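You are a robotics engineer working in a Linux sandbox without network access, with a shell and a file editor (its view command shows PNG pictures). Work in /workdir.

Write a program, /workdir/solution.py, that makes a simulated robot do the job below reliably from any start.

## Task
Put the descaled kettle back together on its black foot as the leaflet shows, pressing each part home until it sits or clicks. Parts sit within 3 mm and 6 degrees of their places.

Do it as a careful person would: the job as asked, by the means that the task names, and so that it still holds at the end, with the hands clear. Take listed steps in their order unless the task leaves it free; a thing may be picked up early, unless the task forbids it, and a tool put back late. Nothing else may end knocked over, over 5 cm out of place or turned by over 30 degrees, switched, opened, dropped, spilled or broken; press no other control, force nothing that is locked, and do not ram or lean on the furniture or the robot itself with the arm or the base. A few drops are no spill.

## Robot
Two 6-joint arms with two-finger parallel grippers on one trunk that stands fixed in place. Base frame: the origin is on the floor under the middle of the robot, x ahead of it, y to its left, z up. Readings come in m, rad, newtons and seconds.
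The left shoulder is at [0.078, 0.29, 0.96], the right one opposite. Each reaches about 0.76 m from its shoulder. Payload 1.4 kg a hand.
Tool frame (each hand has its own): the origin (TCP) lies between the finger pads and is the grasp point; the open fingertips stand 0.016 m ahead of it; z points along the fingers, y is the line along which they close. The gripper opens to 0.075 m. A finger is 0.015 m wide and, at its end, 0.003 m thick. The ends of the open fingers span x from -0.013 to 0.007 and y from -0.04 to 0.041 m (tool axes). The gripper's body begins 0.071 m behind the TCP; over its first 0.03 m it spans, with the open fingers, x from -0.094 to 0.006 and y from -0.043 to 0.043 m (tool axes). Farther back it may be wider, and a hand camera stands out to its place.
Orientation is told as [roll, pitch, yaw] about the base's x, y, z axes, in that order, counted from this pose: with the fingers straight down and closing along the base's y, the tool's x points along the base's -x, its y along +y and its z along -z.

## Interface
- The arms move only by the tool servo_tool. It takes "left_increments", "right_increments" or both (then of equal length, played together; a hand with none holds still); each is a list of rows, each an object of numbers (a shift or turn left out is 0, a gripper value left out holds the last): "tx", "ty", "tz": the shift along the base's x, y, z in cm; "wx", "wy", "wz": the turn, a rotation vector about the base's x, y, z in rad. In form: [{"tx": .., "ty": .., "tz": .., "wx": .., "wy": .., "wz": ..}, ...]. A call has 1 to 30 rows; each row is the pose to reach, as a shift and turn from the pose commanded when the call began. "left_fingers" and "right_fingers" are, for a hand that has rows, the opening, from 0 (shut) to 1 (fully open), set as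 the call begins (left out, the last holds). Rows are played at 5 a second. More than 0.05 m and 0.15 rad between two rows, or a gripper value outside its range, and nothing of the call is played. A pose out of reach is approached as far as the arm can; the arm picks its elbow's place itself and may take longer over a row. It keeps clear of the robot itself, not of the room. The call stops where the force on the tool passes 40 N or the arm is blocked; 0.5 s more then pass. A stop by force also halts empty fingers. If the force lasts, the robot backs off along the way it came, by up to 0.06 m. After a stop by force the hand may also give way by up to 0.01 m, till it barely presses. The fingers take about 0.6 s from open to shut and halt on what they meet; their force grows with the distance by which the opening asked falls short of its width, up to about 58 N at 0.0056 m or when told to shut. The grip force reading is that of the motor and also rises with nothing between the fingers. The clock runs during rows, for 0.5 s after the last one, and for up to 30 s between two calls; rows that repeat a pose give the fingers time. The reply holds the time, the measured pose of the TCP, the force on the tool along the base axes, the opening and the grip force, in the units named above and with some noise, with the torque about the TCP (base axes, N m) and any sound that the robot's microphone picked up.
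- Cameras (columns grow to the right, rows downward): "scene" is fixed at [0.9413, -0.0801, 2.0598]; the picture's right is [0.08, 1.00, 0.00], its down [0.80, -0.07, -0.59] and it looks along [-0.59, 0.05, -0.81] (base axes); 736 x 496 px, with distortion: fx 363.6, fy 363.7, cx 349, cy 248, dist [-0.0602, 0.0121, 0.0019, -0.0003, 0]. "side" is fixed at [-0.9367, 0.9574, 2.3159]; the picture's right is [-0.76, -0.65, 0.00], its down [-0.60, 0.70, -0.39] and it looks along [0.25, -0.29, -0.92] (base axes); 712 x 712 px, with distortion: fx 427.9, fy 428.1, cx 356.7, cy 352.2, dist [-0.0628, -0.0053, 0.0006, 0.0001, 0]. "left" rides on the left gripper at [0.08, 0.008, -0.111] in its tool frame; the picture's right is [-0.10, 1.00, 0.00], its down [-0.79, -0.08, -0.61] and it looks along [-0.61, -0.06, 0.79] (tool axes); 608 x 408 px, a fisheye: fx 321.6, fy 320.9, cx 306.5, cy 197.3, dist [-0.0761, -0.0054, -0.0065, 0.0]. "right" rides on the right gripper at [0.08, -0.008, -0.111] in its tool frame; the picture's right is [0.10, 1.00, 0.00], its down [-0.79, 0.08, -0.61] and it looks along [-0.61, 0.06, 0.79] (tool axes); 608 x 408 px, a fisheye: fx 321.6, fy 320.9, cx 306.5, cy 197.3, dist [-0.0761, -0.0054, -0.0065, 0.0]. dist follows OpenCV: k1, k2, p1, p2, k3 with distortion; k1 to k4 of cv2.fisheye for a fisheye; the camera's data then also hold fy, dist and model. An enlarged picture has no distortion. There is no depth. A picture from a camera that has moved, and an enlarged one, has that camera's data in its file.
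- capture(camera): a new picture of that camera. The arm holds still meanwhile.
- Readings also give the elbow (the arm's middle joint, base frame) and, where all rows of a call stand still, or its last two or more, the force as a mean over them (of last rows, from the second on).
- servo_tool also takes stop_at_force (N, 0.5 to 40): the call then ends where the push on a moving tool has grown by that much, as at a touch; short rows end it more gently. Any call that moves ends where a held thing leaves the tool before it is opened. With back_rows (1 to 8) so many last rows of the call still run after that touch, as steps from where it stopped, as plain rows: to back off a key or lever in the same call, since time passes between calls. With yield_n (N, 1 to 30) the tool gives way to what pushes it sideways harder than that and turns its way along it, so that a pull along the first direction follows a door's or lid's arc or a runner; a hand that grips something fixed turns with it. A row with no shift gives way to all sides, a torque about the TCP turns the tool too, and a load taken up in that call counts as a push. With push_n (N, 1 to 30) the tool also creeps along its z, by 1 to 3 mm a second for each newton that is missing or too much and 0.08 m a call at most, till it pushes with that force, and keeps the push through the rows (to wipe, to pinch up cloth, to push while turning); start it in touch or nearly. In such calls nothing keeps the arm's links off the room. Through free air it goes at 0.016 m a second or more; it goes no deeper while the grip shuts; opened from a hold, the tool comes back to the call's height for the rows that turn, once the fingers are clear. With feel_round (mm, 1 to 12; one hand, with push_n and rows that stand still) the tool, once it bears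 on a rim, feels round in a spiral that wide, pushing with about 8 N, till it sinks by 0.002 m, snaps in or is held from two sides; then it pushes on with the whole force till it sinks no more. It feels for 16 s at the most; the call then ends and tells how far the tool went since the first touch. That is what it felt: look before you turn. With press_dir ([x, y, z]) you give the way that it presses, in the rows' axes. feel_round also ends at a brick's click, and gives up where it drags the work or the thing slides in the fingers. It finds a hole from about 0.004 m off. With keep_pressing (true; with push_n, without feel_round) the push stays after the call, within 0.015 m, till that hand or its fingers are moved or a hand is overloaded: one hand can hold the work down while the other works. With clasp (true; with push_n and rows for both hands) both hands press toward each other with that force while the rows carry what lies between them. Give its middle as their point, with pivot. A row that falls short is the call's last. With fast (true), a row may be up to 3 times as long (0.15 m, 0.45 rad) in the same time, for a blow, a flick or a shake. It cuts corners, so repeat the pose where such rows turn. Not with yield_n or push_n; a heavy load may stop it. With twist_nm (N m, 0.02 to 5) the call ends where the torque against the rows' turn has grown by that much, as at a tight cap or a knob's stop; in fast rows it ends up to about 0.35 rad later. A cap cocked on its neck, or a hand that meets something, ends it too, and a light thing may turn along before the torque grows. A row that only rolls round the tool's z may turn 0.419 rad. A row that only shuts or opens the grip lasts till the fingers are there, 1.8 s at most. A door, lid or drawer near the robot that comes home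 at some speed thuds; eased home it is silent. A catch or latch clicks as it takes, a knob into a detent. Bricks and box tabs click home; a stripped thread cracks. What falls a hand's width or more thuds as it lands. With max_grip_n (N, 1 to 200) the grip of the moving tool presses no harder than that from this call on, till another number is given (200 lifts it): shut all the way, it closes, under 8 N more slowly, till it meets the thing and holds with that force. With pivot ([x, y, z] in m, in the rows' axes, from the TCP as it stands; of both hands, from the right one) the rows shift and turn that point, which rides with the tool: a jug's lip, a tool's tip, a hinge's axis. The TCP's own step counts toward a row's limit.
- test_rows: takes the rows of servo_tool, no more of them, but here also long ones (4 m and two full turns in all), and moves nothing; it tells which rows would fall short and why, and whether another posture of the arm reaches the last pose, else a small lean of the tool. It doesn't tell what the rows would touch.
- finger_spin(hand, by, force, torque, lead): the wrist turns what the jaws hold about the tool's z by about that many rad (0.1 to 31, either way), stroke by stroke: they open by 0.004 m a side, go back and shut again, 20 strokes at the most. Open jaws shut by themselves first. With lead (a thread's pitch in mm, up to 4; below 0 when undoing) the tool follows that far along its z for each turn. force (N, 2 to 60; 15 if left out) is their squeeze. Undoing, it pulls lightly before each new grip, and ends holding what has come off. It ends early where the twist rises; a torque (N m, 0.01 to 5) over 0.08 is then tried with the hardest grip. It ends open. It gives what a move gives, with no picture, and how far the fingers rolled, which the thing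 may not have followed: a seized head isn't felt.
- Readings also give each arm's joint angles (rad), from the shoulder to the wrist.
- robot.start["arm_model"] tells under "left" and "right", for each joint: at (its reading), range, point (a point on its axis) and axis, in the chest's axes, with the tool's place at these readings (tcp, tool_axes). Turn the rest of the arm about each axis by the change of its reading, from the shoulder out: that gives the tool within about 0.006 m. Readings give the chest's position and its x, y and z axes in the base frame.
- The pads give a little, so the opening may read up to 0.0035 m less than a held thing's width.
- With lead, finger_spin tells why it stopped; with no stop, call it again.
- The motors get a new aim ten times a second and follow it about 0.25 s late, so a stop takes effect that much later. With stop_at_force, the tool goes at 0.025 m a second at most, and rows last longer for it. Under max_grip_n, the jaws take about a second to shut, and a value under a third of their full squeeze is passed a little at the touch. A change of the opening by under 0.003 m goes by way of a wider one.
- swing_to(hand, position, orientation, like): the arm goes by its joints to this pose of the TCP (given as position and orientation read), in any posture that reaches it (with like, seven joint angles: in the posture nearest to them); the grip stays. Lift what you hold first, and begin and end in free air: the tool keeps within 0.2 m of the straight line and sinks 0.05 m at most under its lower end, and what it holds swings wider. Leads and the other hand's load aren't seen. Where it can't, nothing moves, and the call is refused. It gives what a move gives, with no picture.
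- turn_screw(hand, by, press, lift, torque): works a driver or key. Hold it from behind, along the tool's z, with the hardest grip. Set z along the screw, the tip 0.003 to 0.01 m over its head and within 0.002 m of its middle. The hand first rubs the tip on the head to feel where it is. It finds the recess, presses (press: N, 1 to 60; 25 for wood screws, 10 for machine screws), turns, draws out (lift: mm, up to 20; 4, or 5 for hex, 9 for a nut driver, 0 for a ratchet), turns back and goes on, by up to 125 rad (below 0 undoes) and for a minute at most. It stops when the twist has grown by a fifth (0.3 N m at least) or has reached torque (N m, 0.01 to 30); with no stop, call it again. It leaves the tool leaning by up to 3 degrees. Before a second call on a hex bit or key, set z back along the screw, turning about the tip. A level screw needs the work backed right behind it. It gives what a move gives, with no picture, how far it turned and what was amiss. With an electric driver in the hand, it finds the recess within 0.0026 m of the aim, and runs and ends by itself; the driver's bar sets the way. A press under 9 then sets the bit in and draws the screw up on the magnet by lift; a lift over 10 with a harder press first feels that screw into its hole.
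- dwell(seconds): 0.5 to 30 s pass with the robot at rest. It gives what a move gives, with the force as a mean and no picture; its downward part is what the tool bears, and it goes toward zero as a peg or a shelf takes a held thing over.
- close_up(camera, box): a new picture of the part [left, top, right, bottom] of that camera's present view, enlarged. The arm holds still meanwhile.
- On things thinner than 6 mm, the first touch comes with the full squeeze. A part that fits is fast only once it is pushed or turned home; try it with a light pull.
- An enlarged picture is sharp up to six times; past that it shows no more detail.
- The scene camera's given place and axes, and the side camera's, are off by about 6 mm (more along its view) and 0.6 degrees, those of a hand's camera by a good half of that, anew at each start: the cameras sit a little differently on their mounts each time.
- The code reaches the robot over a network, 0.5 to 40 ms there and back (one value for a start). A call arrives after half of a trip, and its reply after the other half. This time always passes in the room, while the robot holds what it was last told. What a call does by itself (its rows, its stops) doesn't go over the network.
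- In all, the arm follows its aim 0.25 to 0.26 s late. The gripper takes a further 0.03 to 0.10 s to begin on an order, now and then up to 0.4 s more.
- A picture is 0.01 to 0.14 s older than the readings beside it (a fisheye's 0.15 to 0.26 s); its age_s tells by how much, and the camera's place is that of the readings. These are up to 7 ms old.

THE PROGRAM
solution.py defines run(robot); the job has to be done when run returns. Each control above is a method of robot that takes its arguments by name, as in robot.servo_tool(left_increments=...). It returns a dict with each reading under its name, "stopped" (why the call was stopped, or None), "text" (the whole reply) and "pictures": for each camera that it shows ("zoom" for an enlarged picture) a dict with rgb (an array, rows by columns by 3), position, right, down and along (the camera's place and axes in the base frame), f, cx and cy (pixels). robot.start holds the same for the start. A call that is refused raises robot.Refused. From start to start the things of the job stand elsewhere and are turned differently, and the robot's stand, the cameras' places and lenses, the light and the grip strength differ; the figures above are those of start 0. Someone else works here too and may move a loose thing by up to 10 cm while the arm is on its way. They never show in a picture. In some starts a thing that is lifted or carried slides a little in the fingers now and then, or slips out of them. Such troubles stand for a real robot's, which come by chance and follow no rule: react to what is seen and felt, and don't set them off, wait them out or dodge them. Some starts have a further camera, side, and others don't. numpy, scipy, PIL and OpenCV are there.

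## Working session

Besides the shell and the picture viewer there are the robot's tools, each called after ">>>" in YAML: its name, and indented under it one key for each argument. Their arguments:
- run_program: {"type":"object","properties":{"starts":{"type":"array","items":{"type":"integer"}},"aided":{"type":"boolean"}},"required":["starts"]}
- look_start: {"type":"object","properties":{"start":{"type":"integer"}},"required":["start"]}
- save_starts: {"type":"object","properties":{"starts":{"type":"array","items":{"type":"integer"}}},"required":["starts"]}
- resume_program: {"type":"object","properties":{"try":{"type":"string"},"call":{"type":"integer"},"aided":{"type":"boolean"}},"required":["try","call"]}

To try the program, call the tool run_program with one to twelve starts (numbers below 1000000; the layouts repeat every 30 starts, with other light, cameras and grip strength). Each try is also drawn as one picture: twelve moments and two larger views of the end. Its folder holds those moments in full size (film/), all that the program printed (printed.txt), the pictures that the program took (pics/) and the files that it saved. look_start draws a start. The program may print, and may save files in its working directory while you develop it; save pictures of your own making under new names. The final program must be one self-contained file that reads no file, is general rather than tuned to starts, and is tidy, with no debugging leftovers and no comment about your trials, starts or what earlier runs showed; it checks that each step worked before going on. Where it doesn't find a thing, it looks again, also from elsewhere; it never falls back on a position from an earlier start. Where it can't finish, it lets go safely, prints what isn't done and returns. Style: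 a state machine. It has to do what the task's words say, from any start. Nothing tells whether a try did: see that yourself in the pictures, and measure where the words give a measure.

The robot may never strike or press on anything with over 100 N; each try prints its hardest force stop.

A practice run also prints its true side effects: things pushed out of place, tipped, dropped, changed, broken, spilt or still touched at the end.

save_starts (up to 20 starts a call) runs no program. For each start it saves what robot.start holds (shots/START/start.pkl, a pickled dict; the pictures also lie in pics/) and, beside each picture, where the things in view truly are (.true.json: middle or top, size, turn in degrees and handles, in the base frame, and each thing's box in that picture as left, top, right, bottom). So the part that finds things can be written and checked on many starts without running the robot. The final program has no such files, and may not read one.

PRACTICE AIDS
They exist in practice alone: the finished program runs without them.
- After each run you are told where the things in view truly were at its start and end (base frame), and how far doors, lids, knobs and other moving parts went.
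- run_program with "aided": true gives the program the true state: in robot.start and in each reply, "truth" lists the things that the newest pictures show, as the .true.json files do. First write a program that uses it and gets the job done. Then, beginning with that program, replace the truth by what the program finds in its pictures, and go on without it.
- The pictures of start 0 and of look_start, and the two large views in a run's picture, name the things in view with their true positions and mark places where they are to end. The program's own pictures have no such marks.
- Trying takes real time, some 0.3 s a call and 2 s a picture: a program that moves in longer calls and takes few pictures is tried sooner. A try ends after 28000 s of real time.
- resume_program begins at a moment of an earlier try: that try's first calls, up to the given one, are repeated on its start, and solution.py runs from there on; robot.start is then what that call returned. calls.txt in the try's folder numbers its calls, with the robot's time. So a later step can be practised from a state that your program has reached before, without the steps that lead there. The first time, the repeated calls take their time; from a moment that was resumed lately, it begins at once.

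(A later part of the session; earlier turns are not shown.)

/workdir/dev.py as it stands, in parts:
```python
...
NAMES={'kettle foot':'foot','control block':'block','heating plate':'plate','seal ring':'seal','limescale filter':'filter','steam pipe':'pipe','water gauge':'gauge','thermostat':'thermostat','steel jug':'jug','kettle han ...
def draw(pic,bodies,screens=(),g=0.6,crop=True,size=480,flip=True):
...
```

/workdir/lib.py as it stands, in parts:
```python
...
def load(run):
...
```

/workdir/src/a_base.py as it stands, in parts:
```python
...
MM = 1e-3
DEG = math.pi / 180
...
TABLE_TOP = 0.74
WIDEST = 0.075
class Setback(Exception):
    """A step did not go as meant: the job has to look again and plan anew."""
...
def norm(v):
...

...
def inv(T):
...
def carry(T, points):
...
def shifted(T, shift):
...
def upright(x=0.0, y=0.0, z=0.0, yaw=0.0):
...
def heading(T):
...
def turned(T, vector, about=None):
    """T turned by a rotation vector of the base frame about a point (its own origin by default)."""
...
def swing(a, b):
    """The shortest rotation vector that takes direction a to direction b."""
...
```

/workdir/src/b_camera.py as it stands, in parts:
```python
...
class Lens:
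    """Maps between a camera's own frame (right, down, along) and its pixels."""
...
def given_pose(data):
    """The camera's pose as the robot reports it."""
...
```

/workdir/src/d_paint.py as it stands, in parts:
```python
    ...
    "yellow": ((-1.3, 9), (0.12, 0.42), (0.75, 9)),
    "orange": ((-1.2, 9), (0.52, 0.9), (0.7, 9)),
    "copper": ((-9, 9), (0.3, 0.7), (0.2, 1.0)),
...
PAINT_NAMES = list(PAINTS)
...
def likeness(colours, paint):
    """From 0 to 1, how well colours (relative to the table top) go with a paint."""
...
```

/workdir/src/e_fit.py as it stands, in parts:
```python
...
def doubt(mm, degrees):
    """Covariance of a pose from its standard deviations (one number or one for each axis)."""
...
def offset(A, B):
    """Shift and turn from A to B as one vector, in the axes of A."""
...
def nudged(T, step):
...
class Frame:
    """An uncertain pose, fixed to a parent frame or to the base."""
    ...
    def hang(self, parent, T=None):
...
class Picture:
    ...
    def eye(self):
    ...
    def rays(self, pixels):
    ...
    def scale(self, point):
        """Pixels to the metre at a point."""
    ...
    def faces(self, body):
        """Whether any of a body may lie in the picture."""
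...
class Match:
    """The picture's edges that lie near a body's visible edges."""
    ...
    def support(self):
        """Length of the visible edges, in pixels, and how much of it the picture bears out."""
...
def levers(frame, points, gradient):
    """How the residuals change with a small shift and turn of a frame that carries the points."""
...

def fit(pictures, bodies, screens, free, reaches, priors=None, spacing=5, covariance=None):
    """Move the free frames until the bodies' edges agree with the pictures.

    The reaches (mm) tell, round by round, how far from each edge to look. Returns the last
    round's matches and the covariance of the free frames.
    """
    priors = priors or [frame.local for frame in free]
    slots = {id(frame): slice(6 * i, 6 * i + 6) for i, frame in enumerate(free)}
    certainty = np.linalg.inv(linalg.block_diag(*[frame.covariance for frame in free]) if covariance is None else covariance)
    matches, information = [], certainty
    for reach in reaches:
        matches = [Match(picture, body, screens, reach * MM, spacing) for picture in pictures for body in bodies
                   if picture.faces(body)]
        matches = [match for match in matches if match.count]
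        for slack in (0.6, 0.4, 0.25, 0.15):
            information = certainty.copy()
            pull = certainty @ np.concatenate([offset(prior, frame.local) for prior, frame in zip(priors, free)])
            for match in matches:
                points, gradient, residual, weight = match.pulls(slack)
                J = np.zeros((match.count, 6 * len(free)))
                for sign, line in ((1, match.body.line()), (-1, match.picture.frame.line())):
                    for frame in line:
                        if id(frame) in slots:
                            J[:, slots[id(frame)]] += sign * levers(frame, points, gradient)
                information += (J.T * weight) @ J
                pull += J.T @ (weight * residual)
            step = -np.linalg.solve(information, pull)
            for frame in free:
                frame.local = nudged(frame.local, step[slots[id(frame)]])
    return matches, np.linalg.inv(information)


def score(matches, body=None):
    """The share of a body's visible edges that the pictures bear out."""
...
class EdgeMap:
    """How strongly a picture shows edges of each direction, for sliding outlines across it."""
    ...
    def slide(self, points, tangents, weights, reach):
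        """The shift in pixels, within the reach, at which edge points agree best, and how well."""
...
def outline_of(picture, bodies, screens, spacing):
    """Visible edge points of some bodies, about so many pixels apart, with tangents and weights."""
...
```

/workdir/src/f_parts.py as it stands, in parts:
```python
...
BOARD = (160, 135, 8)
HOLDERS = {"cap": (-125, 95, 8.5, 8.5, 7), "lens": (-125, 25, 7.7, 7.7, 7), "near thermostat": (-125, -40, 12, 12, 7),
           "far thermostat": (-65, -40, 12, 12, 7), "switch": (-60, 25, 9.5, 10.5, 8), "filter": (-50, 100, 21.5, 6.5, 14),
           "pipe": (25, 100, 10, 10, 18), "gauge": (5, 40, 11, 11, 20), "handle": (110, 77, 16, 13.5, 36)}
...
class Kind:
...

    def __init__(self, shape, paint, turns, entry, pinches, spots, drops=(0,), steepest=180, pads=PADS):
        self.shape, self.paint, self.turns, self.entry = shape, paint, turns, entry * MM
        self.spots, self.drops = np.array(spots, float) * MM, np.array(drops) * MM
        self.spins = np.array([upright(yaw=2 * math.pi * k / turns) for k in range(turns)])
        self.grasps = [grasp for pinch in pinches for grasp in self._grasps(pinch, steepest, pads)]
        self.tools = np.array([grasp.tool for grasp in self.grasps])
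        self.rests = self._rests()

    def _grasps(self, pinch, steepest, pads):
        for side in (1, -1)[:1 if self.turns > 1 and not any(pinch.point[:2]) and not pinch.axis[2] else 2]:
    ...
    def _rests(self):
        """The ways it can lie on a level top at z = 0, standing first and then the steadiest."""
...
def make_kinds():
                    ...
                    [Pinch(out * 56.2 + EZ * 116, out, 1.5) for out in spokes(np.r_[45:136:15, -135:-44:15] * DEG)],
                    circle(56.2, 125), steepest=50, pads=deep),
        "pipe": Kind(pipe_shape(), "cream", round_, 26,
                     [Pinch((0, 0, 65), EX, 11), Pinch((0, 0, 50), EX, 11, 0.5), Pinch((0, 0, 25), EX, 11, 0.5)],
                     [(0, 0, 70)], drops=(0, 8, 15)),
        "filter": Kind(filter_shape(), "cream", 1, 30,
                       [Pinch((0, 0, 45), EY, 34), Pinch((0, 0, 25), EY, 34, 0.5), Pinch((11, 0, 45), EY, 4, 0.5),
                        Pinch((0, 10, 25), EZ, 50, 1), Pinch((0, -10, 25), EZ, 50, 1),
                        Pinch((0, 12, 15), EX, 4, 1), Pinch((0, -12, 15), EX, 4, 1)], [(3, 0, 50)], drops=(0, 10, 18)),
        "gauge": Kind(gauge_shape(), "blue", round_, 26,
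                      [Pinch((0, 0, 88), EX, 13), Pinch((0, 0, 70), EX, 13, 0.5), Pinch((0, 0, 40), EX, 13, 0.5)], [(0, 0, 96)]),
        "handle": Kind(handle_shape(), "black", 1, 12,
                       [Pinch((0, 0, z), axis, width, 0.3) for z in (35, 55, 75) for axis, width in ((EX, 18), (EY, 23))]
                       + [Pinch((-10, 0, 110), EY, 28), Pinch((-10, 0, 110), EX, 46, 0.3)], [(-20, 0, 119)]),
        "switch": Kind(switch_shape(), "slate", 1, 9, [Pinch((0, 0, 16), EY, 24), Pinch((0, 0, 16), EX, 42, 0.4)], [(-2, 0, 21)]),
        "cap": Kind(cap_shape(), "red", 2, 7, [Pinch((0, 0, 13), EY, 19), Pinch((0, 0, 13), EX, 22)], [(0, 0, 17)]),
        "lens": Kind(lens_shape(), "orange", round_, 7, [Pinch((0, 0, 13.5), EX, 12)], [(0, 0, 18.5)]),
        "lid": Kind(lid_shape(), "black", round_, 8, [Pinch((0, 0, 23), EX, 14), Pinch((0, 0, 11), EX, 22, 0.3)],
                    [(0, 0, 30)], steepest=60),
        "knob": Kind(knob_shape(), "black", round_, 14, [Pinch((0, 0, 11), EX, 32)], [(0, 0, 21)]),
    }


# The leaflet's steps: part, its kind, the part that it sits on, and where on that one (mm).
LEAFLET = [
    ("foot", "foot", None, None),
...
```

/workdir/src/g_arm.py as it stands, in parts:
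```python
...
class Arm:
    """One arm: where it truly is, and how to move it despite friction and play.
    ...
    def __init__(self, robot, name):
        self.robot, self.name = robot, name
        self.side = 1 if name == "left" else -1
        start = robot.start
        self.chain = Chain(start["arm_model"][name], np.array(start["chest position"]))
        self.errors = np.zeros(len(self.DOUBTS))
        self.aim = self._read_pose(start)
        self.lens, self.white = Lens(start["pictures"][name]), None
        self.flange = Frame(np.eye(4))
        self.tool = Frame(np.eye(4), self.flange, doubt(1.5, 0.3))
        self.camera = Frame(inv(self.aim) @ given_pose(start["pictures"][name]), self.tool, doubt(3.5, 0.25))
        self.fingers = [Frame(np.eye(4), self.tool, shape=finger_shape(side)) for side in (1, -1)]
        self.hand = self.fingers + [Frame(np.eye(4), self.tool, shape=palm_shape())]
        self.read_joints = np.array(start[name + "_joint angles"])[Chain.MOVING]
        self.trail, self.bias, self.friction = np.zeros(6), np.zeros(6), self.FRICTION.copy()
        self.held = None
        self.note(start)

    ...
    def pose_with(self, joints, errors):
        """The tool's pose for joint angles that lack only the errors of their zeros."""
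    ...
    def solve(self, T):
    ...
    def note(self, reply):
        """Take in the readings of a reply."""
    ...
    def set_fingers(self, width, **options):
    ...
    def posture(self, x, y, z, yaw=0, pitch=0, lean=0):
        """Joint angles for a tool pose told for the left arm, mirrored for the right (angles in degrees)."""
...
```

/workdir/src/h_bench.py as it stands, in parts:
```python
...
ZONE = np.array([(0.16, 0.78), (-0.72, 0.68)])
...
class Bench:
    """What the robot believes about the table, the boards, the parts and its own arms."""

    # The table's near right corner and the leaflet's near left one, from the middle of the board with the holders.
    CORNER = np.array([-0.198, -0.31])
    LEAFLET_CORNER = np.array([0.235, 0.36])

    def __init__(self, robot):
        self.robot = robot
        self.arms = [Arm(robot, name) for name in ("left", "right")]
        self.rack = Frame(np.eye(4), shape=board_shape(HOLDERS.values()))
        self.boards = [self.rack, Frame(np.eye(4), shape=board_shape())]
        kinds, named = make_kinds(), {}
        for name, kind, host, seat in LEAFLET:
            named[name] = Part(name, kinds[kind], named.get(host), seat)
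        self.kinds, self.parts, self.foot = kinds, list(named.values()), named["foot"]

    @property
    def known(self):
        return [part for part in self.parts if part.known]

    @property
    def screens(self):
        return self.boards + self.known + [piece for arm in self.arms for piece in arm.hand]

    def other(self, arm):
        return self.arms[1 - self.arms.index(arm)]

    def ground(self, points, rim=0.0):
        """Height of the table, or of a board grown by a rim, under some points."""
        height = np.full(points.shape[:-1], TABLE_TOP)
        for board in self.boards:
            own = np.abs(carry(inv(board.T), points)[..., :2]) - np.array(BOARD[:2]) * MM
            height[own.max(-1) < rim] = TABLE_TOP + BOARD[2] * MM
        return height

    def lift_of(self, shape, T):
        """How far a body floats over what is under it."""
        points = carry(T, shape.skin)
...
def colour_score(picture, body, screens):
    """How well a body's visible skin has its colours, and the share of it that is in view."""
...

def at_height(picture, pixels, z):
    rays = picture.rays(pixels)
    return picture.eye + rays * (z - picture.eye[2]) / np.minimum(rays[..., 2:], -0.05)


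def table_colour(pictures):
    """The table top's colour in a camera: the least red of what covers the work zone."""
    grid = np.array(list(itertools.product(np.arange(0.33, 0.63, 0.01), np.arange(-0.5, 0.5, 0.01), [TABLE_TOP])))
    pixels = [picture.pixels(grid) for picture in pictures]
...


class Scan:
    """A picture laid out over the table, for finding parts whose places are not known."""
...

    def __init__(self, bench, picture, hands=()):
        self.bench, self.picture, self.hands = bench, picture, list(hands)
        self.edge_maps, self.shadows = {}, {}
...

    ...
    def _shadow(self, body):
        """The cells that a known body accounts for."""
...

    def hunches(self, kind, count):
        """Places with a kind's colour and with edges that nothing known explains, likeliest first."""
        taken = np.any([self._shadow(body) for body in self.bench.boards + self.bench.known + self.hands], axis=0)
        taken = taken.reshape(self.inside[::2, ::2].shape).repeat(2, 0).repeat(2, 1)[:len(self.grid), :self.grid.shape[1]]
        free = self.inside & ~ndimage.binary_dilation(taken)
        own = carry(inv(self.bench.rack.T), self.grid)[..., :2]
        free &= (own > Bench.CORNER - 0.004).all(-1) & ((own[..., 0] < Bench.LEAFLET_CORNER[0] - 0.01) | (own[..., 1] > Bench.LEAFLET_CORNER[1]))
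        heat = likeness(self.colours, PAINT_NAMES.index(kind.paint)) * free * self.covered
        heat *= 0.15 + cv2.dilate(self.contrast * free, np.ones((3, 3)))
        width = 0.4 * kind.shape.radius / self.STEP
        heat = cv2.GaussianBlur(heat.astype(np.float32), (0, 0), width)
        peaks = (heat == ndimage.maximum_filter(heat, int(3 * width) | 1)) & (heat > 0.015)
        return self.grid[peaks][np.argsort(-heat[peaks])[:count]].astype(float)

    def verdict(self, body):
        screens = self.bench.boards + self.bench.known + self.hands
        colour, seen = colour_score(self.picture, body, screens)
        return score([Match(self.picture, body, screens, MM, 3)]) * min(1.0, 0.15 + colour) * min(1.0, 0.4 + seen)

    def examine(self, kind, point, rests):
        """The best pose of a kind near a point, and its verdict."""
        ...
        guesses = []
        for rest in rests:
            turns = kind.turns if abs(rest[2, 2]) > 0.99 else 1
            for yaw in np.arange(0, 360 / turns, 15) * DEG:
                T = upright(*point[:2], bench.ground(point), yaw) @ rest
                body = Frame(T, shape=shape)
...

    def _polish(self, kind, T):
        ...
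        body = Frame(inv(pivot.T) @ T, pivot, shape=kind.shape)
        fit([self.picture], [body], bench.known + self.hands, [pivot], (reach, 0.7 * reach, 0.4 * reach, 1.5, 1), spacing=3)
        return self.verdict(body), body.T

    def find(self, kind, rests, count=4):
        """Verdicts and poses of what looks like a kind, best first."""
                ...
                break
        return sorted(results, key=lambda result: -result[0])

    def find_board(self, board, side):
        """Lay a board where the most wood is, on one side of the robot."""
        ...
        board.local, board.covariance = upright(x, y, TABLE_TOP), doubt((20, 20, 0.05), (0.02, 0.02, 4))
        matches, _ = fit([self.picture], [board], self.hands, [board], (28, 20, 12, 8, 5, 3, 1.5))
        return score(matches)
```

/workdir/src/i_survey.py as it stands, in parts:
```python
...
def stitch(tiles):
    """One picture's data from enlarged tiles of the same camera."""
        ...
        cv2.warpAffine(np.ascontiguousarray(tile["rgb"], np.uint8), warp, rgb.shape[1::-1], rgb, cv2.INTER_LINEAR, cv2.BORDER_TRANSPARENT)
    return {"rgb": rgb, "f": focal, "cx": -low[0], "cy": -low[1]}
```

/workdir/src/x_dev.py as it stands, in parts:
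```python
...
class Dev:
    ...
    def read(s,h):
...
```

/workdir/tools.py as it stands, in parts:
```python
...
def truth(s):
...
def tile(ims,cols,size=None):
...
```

```bash
cd /workdir && cat > /tmp/r.py <<'E'
exec(open('/workdir/dev.py').read())
from collections import defaultdict
P=defaultdict(list);O=defaultdict(list)
for s in range(20):
    TT=truth(s);o=np.array([t for t in TT if t['name']=='steam pipe'][0]['centre'])-(.025,.1,0)
    for t in TT:
        d=np.array(t['centre'])-o;d[2]=t['centre'][2]
        (P if t['name'] in NAMES else O)[t['name']].append(np.r_[d,t['size']])
for k,v in P.items(): v=np.array(v);print(k,len(v),v[:,:2].min(0),v[:,:2].max(0))
print()
for k,v in O.items(): v=np.array(v);print(k,len(v),v[:,:3].min(0),v[:,:3].max(0),v[0,3:])
E
python3 /tmp/r.py; python3 -c "
from tools import *
cv2.imwrite('/tmp/a.png',tile(['/tmp/s9.png','/tmp/s14.png'],2,(900,760)))"
```

```text
kettle foot 20 [-0.12  0.24] [0.11 0.37]
control block 20 [-0.17 -0.23] [0.11 0.24]
heating plate 20 [-0.15  0.29] [0.18 0.73]
seal ring 20 [-0.13  0.55] [0.13 0.76]
limescale filter 20 [-0.18 -0.23] [0.18 0.33]
steam pipe 20 [0.03 0.1 ] [0.03 0.1 ]
water gauge 20 [0.   0.04] [0.01 0.04]
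thermostat 39 [-0.19 -0.22] [0.18 0.31]
steel jug 20 [-0.05  0.5 ] [0.21 0.75]
kettle handle 20 [-0.18 -0.09] [0.11 0.44]
switch block 20 [-0.18 -0.19] [0.12 0.37]
pilot lens 19 [-0.19 -0.17] [0.18 0.33]
rocker cap 20 [-0.17 -0.2 ] [0.16 0.27]
dished lid 20 [-0.05 -0.17] [ 0.12 -0.01]
lid knob 20 [-0.17 -0.14] [0.16 0.36]

teakettle parts board 2 [0.   0.   0.74] [0.   0.61 0.76] [0.27 0.32 0.04]
```

View /tmp/a.png

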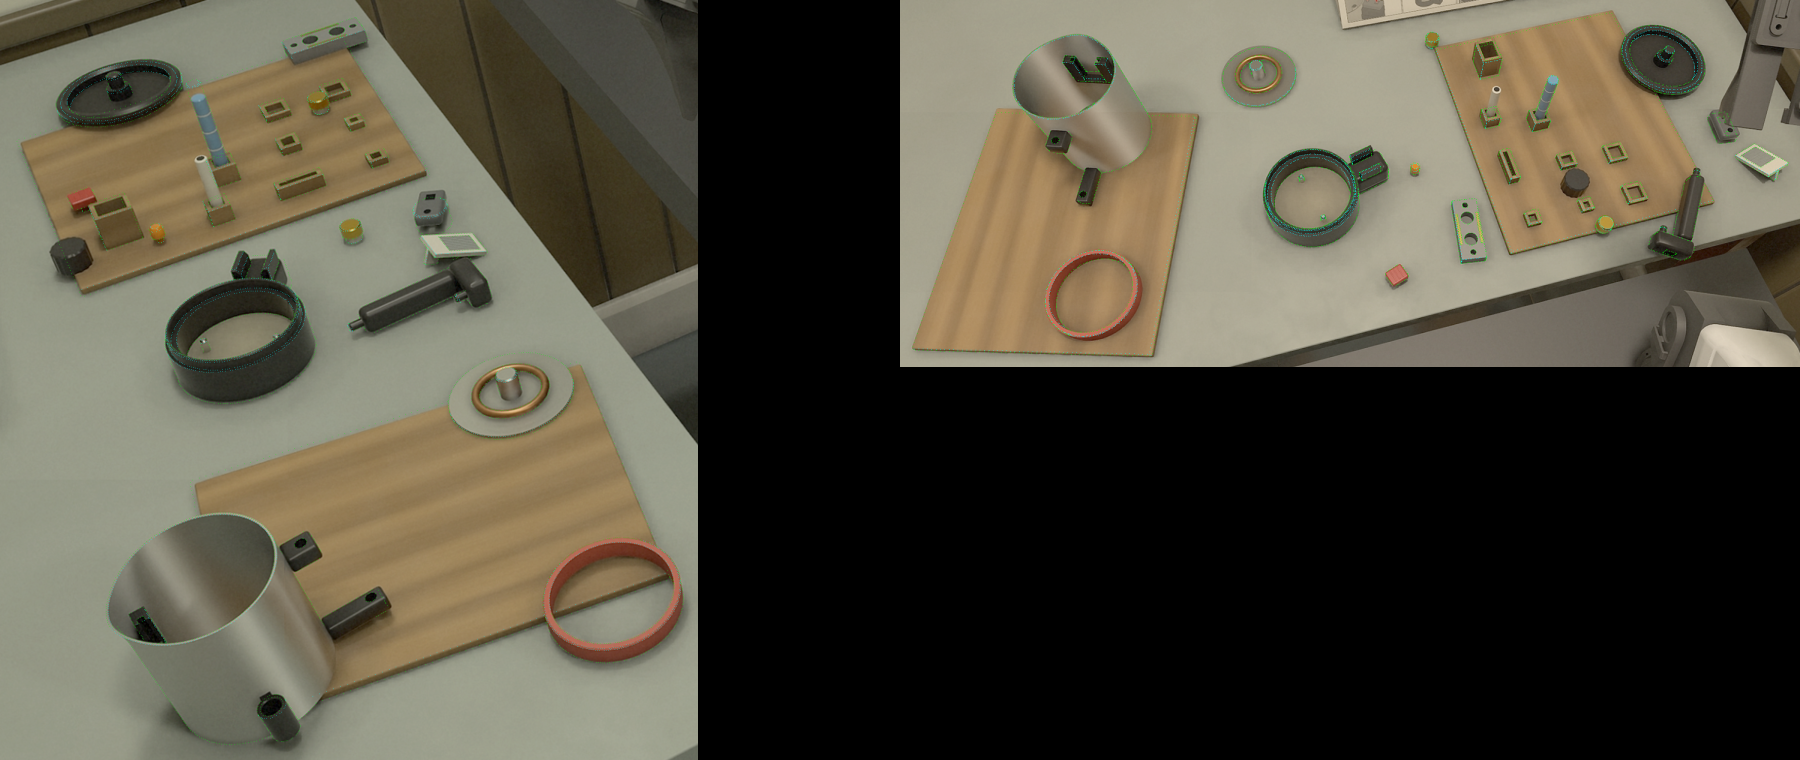

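```bash
cd /workdir && python3 - <<'E'
p='src/h_bench.py';s=open(p).read()
a=s.index("    def hunches(");b=s.index("    def examine(")
s=s[:a]+'''    def hunches(self, kind, count):
        """Places with a kind's colours and with edges that nothing known explains, likeliest first."""
        taken = np.any([self._shadow(body) for body in self.bench.fixtures + self.picture.blinds], axis=0)
        taken = taken.reshape(self.inside[::2, ::2].shape).repeat(2, 0).repeat(2, 1)[:len(self.grid), :self.grid.shape[1]]
        free = self.inside & ~ndimage.binary_dilation(taken) & self.bench.in_zone(self.grid)
        heat = likeness(self.colours, PAINT_NAMES.index(kind.paint)) * free
        if kind.paint == "copper":
            radii = np.hypot(*np.mgrid[-24:25, -24:25]) * self.STEP / MM
            steel = likeness(self.colours, PAINT_NAMES.index("steel")) * free
            rings = [(heat * self.contrast, abs(radii - 29) < 3), (steel, abs(radii - 41) < 6), (steel, radii < 22)]
            heat = np.prod([cv2.filter2D(layer.astype(np.float32), -1, ring / ring.sum()) for layer, ring in rings], axis=0)
        else:
            heat *= self.covered * (0.1 + cv2.dilate(self.contrast * free, np.ones((3, 3))))
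            heat = cv2.GaussianBlur(heat.astype(np.float32), (0, 0), 0.4 * kind.shape.radius / self.STEP)
        peaks = (heat == ndimage.maximum_filter(heat, int(1.4 * kind.shape.radius / self.STEP) | 1)) & (heat > 0.012)
        return self.grid[peaks][np.argsort(-heat[peaks])[:count]].astype(float)

'''+s[b:]
s=s.replace('''        for rest in rests:
            turns = kind.turns if abs(rest[2, 2]) > 0.99 else 1
''','''        for rest in rests:
            turns = kind.turns if abs(rest[2, 2]) > 0.99 else 1
            point = at_height(picture, picture.pixels(point), bench.ground(point) + carry(rest, shape.middle)[2])
''')
s=s.replace("bench.known + self.hands, [pivot]","bench.known, [pivot]").replace("return self.verdict(body), body.T","return verdict([self.picture], body, bench.fixtures), body.T")
s=s.replace("def __init__(self, bench, picture, hands=()):\n        self.bench, self.picture, self.hands = bench, picture, list(hands)","def __init__(self, bench, picture):\n        self.bench, self.picture = bench, picture")
s=s.replace("[board], self.hands, [board]","[board], [], [board]")
s=s.replace('''    @property
    def screens(self):
        return self.boards + self.known + [piece for arm in self.arms for piece in arm.hand]
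''','''    @property
    def fixtures(self):
        return self.boards + self.known

    @property
    def screens(self):
        return self.fixtures + [piece for arm in self.arms for piece in arm.hand]

    def in_zone(self, points, margin=-0.004):
        """Which points lie over the part of the table where the job's things may be."""
        own = carry(inv(self.rack.T), points)[..., :2]
        clear = (own[..., 0] < self.LEAFLET_CORNER[0] - 0.014 - margin) | (own[..., 1] > self.LEAFLET_CORNER[1] + margin)
        return clear & ((own > self.ROOM[:, 0] + margin) & (own < self.ROOM[:, 1] - margin)).all(-1)
''')
s=s.replace('''    # The table's near right corner and the leaflet's near left one, from the middle of the board with the holders.
    CORNER = np.array([-0.198, -0.31])
''','''    # The room on the table and the leaflet's near left corner, from the middle of the board with the holders.
    ROOM = np.array([(-0.198, 0.31), (-0.31, 0.85)])
''')
s=s.replace('''def at_height(''','''def verdict(pictures, body, screens):
    """From 0 to 1, how well pictures bear out a body's edges and colours."""
    total, weight, best_seen = 0.0, 1e-9, 0.0
    for picture in pictures:
        if picture.faces(body):
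            colour, seen = colour_score(picture, body, screens)
            length, found = Match(picture, body, screens, MM, 3).support()
            total, weight, best_seen = total + found * min(1.0, 0.15 + colour), weight + length, max(best_seen, seen)
    return total / weight * min(1.0, 0.4 + best_seen)


def at_height(''')
s=s.replace("def find(self, kind, rests, count=4):","def find(self, kind, rests, count):")
s=s.replace("        return sorted(results, key=lambda result: -result[0])\n\n    def find_board","        return sorted([result for result in results if result[0] > 0.25], key=lambda result: -result[0])\n\n    def find_board")
open(p,'w').write(s)

p='src/g_arm.py';s=open(p).read()
s=s.replace("self.lens, self.white = Lens(start[\"pictures\"][name]), None","self.lens, self.white = Lens(start[\"pictures\"][name]), np.full(3, 140)")
open(p,'w').write(s)
p='src/d_paint.py';s=open(p).read()
s=s.replace('"orange": ((-1.2, 9), (0.52, 0.9), (0.7, 9))','"orange": ((-1.2, 9), (0.45, 0.9), (0.55, 9))')
open(p,'w').write(s)
E
cat >> src/i_survey.py <<'E'


def still(picture, bodies):
    """Pin a picture to its camera's present pose, with the bodies that now may be in its way."""
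    camera = Frame(picture.frame.T)
    picture.frame = camera
    picture.blinds = [Frame(inv(camera.T) @ body.T, camera, shape=body.shape) for body in bodies]
    return picture


class Calibration:
    """Pictures from one hand, and the errors of the arm and of the camera's mount that they reveal."""

    SLOP = doubt(0.6, 0.08)

    def __init__(self, arm):
        self.arm, self.mount = arm, arm.camera.local
        self.prior = linalg.block_diag(np.diag(Arm.DOUBTS ** 2), arm.camera.covariance)
        self.values, self.covariance = np.zeros(len(self.prior)), self.prior
        self.views = []

    def camera(self, joints, values):
        return self.arm.pose_with(joints, values[:-6]) @ nudged(self.mount, values[-6:])

    def expect(self, joints):
        """The camera's pose by the present values, and how it changes with them."""
        T = self.camera(joints, self.values)
        return T, np.array([offset(T, self.camera(joints, self.values + step)) for step in np.eye(len(self.values)) * 1e-4]).T / 1e-4

    def add(self, picture, joints, bodies):
        """Find where a picture was taken from, going by bodies whose places are known."""
        T, A = self.expect(joints)
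        camera = picture.frame
        camera.local, camera.covariance = T, A @ self.covariance @ A.T + doubt(3, 0.5)
        sizes = np.sqrt(np.diag(camera.covariance))
        bodies, edges, guesses = [body for body in bodies if picture.faces(body)], EdgeMap(picture, 1), []
        outline = outline_of(picture, bodies, bodies, 6) if bodies else [()]
        if len(outline[0]) < 60:
            return False
        for roll in np.arange(-round(sizes[5] / 0.009), round(sizes[5] / 0.009) + 1) * 0.025:
            camera.local = nudged(T, np.r_[0, 0, 0, 0, 0, roll])
            shift, worth = edges.slide(*outline, 3 * picture.lens.focal[0] * math.hypot(sizes[3:5].max(), sizes[:2].max() / 0.25))
            middle = picture.pixels(outline[0]).mean(0)
            guesses.append((worth, turned(camera.T, swing(picture.rays(middle + shift), picture.rays(middle)), picture.eye)))
        camera.local = max(guesses, key=lambda guess: guess[0])[1]
        matches, _ = fit([picture], bodies, bodies, [camera], (9, 6, 4, 2.5), [T], 8)
        if score(matches) < 0.28:
            return False
        gain = self.covariance @ A.T @ np.linalg.inv(camera.covariance)
        self.values, self.covariance = self.values + gain @ offset(T, camera.T), self.covariance - gain @ A @ self.covariance
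        self.views.append((picture, joints))
        return True

    def linearise(self):
        """The cameras' poses and their joint covariance as known before any picture."""
        poses, slopes = zip(*[self.expect(joints) for _, joints in self.views])
        A = np.vstack(slopes)
        covariance = A @ self.prior @ A.T + np.kron(np.eye(len(poses)), self.SLOP)
        return poses, A, covariance

    def conclude(self):
        """Hand the errors that explain the cameras' fitted poses to the arm."""
        for _ in range(2):
            poses, A, covariance = self.linearise()
            seen = np.concatenate([offset(T, picture.frame.T) for T, (picture, _) in zip(poses, self.views)])
            self.values = self.prior @ A.T @ np.linalg.solve(covariance, seen + A @ self.values)
        self.arm.errors, self.arm.camera.local = self.values[:-6], nudged(self.mount, self.values[-6:])
        self.arm.note(self.arm.reply)


class Survey:
    """Finds the boards and the parts, and measures the arms against them."""

    # Tool poses from which a hand's camera sees its half of the table: x, y, z, yaw, pitch, lean.
    TOUR = [(0.27, 0.30, 0.98, 0, 4, 0), (0.34, 0.38, 0.94, -45, 0, -15), (0.46, 0.38, 0.93, -85, 20, 0),
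            (0.55, 0.32, 0.93, -108, 32, 0), (0.46, 0.14, 0.93, 85, 18, 0), (0.34, 0.10, 0.93, 45, 0, 15),
            (0.28, 0.14, 0.94, -20, -8, 0)]
    # Large and plainly coloured parts are looked for first, so that they cannot be taken for the others.
    ORDER = "gauge pipe seal jug lid foot plate handle knob cap thermostat lens filter block switch".split()
    SURE, LIKELY = 0.55, 0.42

    def __init__(self, bench):
        self.bench = bench
        self.scene = Frame(given_pose(bench.robot.start["pictures"]["scene"]), None, doubt(6, 0.6))
        self.white = None

    def overview(self):
        """An enlarged picture of the whole work zone from the fixed camera."""
        robot = self.bench.robot
        lens = Lens(robot.start["pictures"]["scene"])
        zone = np.array(list(itertools.product(*(np.arange(*span, 0.03) for span in ZONE), (TABLE_TOP, TABLE_TOP + 0.1))))
        pixels = np.clip(lens.pixels(carry(inv(self.scene.T), zone)), 0, lens.size - 1)
        size = lens.size / np.clip(1.4 / MM * norm(self.scene.T[:3, 3] - zone.mean(0)) / lens.focal[0], 1.2, 6)
        tiles = []
        for cell in np.unique((pixels - pixels.min(0)) // (size - 8), axis=0):
            low = np.clip(pixels.min(0) + cell * (size - 8) - 4, 0, lens.size - 1 - size)
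            tiles.append(robot.close_up(camera="scene", box=[int(value) for value in (*low, *(low + size))])["pictures"]["zoom"])
        picture = Picture(stitch(tiles), self.scene, np.ones(3))
        picture.white = table_colour([picture])
        return still(picture, [piece for arm in self.bench.arms for piece in arm.hand])

    def tour(self, arm):
        """Pictures of the table from one hand, each with the joint angles at which it was taken."""
        views = []
        for stop in self.TOUR:
            arm.sweep([arm.posture(*stop)], WIDEST)
            views.append((still(arm.picture(), arm.hand), arm.q - arm.errors[6:]))
        arm.white = table_colour([picture for picture, _ in views])
        for picture, _ in views:
            picture.white = arm.white
        return views

    @staticmethod
    def measure_mount(arm):
        """Find how the camera sits on the hand, from where it sees the fingers at two openings."""
        camera, given = arm.camera, arm.camera.local
        for width in (0.07, 0.012):
            arm.set_fingers(width)
            picture = arm.picture(carry(arm.tool.T, [(x, y, z) for x, z in ((-14, 22), (8, -40)) for y in (-45, 45)] * np.array(MM)))
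            prior = camera.local
            if prior is given:
                outline = outline_of(picture, arm.fingers, arm.hand, 4)
                shift, _ = EdgeMap(picture, 1).slide(*outline, 11 * MM * picture.scale(arm.tool.T[:3, 3]))
                tips = arm.tool.T[:3, 3]
                seen = picture.eye + picture.rays(picture.pixels(tips) + shift) * norm(tips - picture.eye)
                camera.hang(arm.tool, shifted(camera.T, tips - seen))
            _, covariance = fit([picture], arm.fingers, arm.hand, [camera], (3, 2, 1.2, 0.8), [prior])
            camera.covariance = covariance + doubt(0.15, 0.02)

    def adjust(self, overview, calibrations, reaches):
        """Fit all cameras and all known bodies at once."""
        bench = self.bench
        pictures, priors, blocks = [overview], [self.scene.T], [self.scene.covariance]
        means = [np.zeros(6)]
        for calibration in calibrations:
            poses, A, covariance = calibration.linearise()
            pictures += [picture for picture, _ in calibration.views]
            priors += poses
            means.append(-A @ calibration.values)
            blocks.append(covariance)
        bodies = bench.fixtures
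        priors += [upright(*board.T[:2, 3], TABLE_TOP, heading(board.T)) for board in bench.boards] + [part.T for part in bench.known]
        blocks += [doubt((20, 20, 0.05), (0.02, 0.02, 4))] * 2 + [doubt(8, 6)] * len(bench.known)
        fit(pictures, bodies, bodies, [picture.frame for picture in pictures] + bodies, reaches, priors, 8,
            linalg.block_diag(*blocks), np.concatenate(means + [np.zeros(6 * len(bodies))]))
        for calibration in calibrations:
            calibration.conclude()
        return pictures

    def search(self, part, scans, rests, count):
        """Look for a part in each scan, and try what turns up against all the pictures."""
        bench, pictures, best = self.bench, [scan.picture for scan in scans], (0.0, None)
        holder = HOLDERS.get(part.kind.name)

        def guesses():
            if holder:
                yield bench.rack.T @ upright(*np.array([*holder[:2], BOARD[2]]) * MM)
            for scan in scans:
                yield from [T for _, T in scan.find(part.kind, rests, count)[:2]]

        for T in guesses():
            body = Frame(T, None, doubt(3, 4), part.shape)
            fit(pictures, [body], bench.fixtures, [body], (4, 2.5, 1.5, 1), spacing=3)
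            best = max(best, (verdict(pictures, body, bench.fixtures), body.T), key=lambda result: result[0])
            if best[0] > self.SURE:
                break
        return best

    def in_order(self):
        return sorted([part for part in self.bench.parts if not part.known], key=lambda part: self.ORDER.index(part.kind.name))

    def gather(self, scans, needed, count, every_rest=False):
        for part in self.in_order():
            worth, T = self.search(part, scans, part.kind.rests if every_rest else part.kind.usual_rests, count)
            if worth > needed:
                part.hang(None, T)
                part.known = True

    def run(self):
        bench = self.bench
        for arm in bench.arms:
            arm.sweep([arm.parked])
        overview = self.overview()
        scan = Scan(bench, overview)
        for board, side in zip(bench.boards, (-1, 1)):
            scan.find_board(board, side)
        self.adjust(overview, [], (5, 3, 2))
        self.gather([Scan(bench, overview)], self.SURE, 6)
        calibrations = []
        for arm in bench.arms:
            views = self.tour(arm)
            self.measure_mount(arm)
            arm.sweep([arm.parked])
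            calibration = Calibration(arm)
            for _ in range(2):
                views = [view for view in views if not calibration.add(*view, bench.fixtures)]
            if len(calibration.views) < 3:
                raise Setback(f"the {arm.name} hand's pictures do not agree with the overview")
            calibrations.append(calibration)
        self.adjust(overview, calibrations, (6, 4, 3))
        pictures = self.adjust(overview, calibrations, (2, 1.5))
        self.scene.local = overview.frame.T
        for part in bench.known:
            part.known = verdict(pictures, part, bench.fixtures) > self.LIKELY
        if self.in_order():
            scans = [Scan(bench, picture) for picture in pictures]
            self.gather(scans, self.SURE, 3)
            self.gather(scans, self.LIKELY, 3, every_rest=True)
        return pictures
E
python3 - <<'E'
p='/workdir/src/e_fit.py';s=open(p).read()
s=s.replace("priors=None, spacing=5, covariance=None):","priors=None, spacing=5, covariance=None, means=0.0):")
s=s.replace("pull = certainty @ np.concatenate([offset(prior, frame.local) for prior, frame in zip(priors, free)])","pull = certainty @ (np.concatenate([offset(prior, frame.local) for prior, frame in zip(priors, free)]) - means)")
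s=s.replace('''                J = np.zeros((match.count, 6 * len(free)))
                for sign, line in ((1, match.body.line()), (-1, match.picture.frame.line())):
                    for frame in line:
                        if id(frame) in slots:
                            J[:, slots[id(frame)]] += sign * levers(frame, points, gradient)
                information += (J.T * weight) @ J
                pull += J.T @ (weight * residual)
''','''                seen, seeing = match.body.line(), match.picture.frame.line()
                movers = [(1 if frame in seen else -1, frame) for frame in free if (frame in seen) != (frame in seeing)]
                if movers:
                    J = np.hstack([sign * levers(frame, points, gradient) for sign, frame in movers])
                    rows = np.concatenate([slots[id(frame)] for _, frame in movers])
                    information[np.ix_(rows, rows)] += (J.T * weight) @ J
                    pull[rows] += J.T @ (weight * residual)
''')
s=s.replace("slots = {id(frame): slice(6 * i, 6 * i + 6) for i, frame in enumerate(free)}","slots = {id(frame): np.arange(6 * i, 6 * i + 6) for i, frame in enumerate(free)}")
open(p,'w').write(s)
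p='/workdir/src/f_parts.py';s=open(p).read()
s=s.replace("drops=(0,), steepest=180, pads=PADS):","drops=(0,), steepest=180, pads=PADS, usual=np.s_[:1]):")
s=s.replace("        self.rests = self._rests()\n","        self.rests = self._rests()\n        self.name, self.usual_rests = None, self.rests[usual]\n")
s=s.replace("drops=(0, 10, 18)),","drops=(0, 10, 18),\n                       usual=np.s_[2:5]),").replace("[(-20, 0, 119)]),","[(-20, 0, 119)],\n                       usual=np.s_[:2]),")
s=s.replace("    return {\n        \"foot\"","    kinds = {\n        \"foot\"").replace("""[(0, 0, 21)]),
    }
""","""[(0, 0, 21)]),
    }
    for name, kind in kinds.items():
        kind.name = name
    return kinds
""")
open(p,'w').write(s)
E
cat > /tmp/b.py <<'E'
exec(open('/workdir/dev.py').read())
class R:
    def __init__(s,D): s.D=D;s.start=D['start'];s.v=list(D['views']);s.f=list(D['fingers'])
def sweep(a,c,width=None):
    if width is None: return
    v=a.robot.v.pop(0);a.note(v['reply']);a.trail=v['trail'];a.note(v['reply']);a.d=v['data']
def sf(a,w): v=a.robot.f.pop(0);a.note(v['reply']);a.d=v['data']
Arm.sweep=sweep;Arm.set_fingers=sf;Arm.picture=lambda a,p=None:Picture(a.d,a.camera,a.white)
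def ov(self):
    p=Picture(stitch(self.bench.robot.D['tiles']),self.scene,np.ones(3));p.white=table_colour([p]);return still(p,[])
Survey.overview=ov
for s in map(int,sys.argv[1:]):
    t0=time.time();b=Bench(R(pickle.load(open(f'runs/009_start{s}/survey.pkl','rb'))));sv=Survey(b)
    try: pics=sv.run()
    except Setback as e: print(s,e);continue
    TT=truth(s);t=[t for t in TT if t['name']=='steam pipe'][0];off=carry(b.rack.T,(.025,.1,.043))-t['centre'];o=''
    print(s,'t %.0f'%(time.time()-t0),len(pics),'off',off*1e3,[np.r_[a.errors[:3]*1e3,a.errors[3:]/DEG].round(1) for a in b.arms][:0],'boards',['%.2f'%verdict(pics,B,b.fixtures) for B in b.boards])
    for p in b.parts:
        k=p.kind.name
        e=min([norm(p.middle-off-t['centre']) for t in TT if NAMES.get(t['name'])==k]+[.999])
        o+=' %s %s'%(k[:4],'%.0f'%(100*verdict(pics,p,b.fixtures))+('(%d!)'%(e*1e3) if e>.012 else '') if p.known else 'MISSING')
    print(o,flush=True);cv2.imwrite(f'/tmp/s{s}.png',draw(pics[0],b.fixtures,b.fixtures,size=1500,flip=False))
    cv2.imwrite(f'/tmp/h{s}.png',tile([draw(p,b.fixtures,b.fixtures,size=608,crop=False) for p in pics[1:]],3))
    pickle.dump(dict(boards=[B.T for B in b.boards],parts={p.name:p.T for p in b.known},errors=[a.errors for a in b.arms],mounts=[a.camera.local for a in b.arms]),open(f'/workdir/runs/009_start{s}/state.pkl','wb'))
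E
python3 /tmp/b.py 0 3 5 6 9 > /tmp/o1 2>&1 & python3 /tmp/b.py 10 12 14 17 18 > /tmp/o2 2>&1; wait; cat /tmp/o1 /tmp/o2 | sed 's/np.float64//g'
```

```text
0 t 12 15 off [ 8.11 -2.62  0.01] [] boards ['0.71', '0.96']
 foot 61 bloc 55 ther 62 ther 53 plat 72 seal 85 jug 70 pipe 73 filt 78 gaug 76 hand 46(450!) swit 80 cap 74 lens 68 lid 72 knob 90
3 t 16 15 off [-6.3   0.83  0.01] [] boards ['0.74', '0.92']
 foot 69 bloc 59 ther 64 ther 59 plat 82 seal 92 jug 69 pipe 79 filt 55 gaug 81 hand 74 swit 73 cap 80 lens 65 lid 66 knob 81
5 t 30 15 off [ 2.14 -6.17  0.01] [] boards ['0.69', '0.86']
 foot 64 bloc 50 ther 66 ther 64 plat 78 seal 87 jug 63 pipe 81 filt 60 gaug 79 hand 50 swit 56 cap 63 lens 59(999!) lid 66 knob 81
6 t 17 15 off [-8.25  0.97  0.01] [] boards ['0.74', '0.95']
 foot 62 bloc 56 ther 56 ther 55 plat 77 seal 87 jug 69 pipe 72 filt 80 gaug 79 hand 64 swit 74 cap 57 lens 73 lid 72 knob 83
9 t 36 15 off [-0.25 -4.29  0.  ] [] boards ['0.74', '0.94']
 foot 65 bloc 49 ther 69 ther 53 plat 79 seal 91 jug 67 pipe 78 filt 80 gaug 88 hand 81 swit 75 cap 75 lens 76 lid 47 knob 74
10 t 14 15 off [-5.74  1.44 -0.  ] [] boards ['0.71', '0.95']
 foot 64 bloc 52 ther 71 ther 62 plat 77 seal 87 jug 67 pipe 82 filt 76 gaug 72 hand 59 swit 69 cap 62 lens 65 lid 67 knob 80
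12 t 36 15 off [-1.84  1.17 -0.02] [] boards ['0.70', '0.93']
 foot 61 bloc 50 ther 58 ther 48 plat 71 seal 88 jug 65 pipe 70 filt 73 gaug 76 hand 59 swit 66 cap 73 lens 63 lid 66 knob 74
14 t 32 15 off [-4.84 -1.74  0.  ] [] boards ['0.70', '0.97']
 foot 66 bloc 45 ther 62 ther 57 plat 62 seal 91 jug 63 pipe 77 filt 71 gaug 69 hand 64 swit 54 cap 63 lens 59 lid 59 knob 49
17 t 13 15 off [ 2.3  -0.04  0.01] [] boards ['0.73', '0.93']
 foot 67 bloc 53 ther 65 ther 68 plat 84 seal 88 jug 68 pipe 81 filt 73 gaug 80 hand 76 swit 75 cap 82 lens 72 lid 73 knob 86
18 t 35 15 off [-1.04  0.33  0.01] [] boards ['0.75', '0.94']
 foot 68 bloc 48 ther 56 ther 50(221!) plat 75 seal 89 jug 67 pipe 77 filt 74 gaug 83 hand 70 swit 72 cap 73 lens 65 lid 70 knob 66
```

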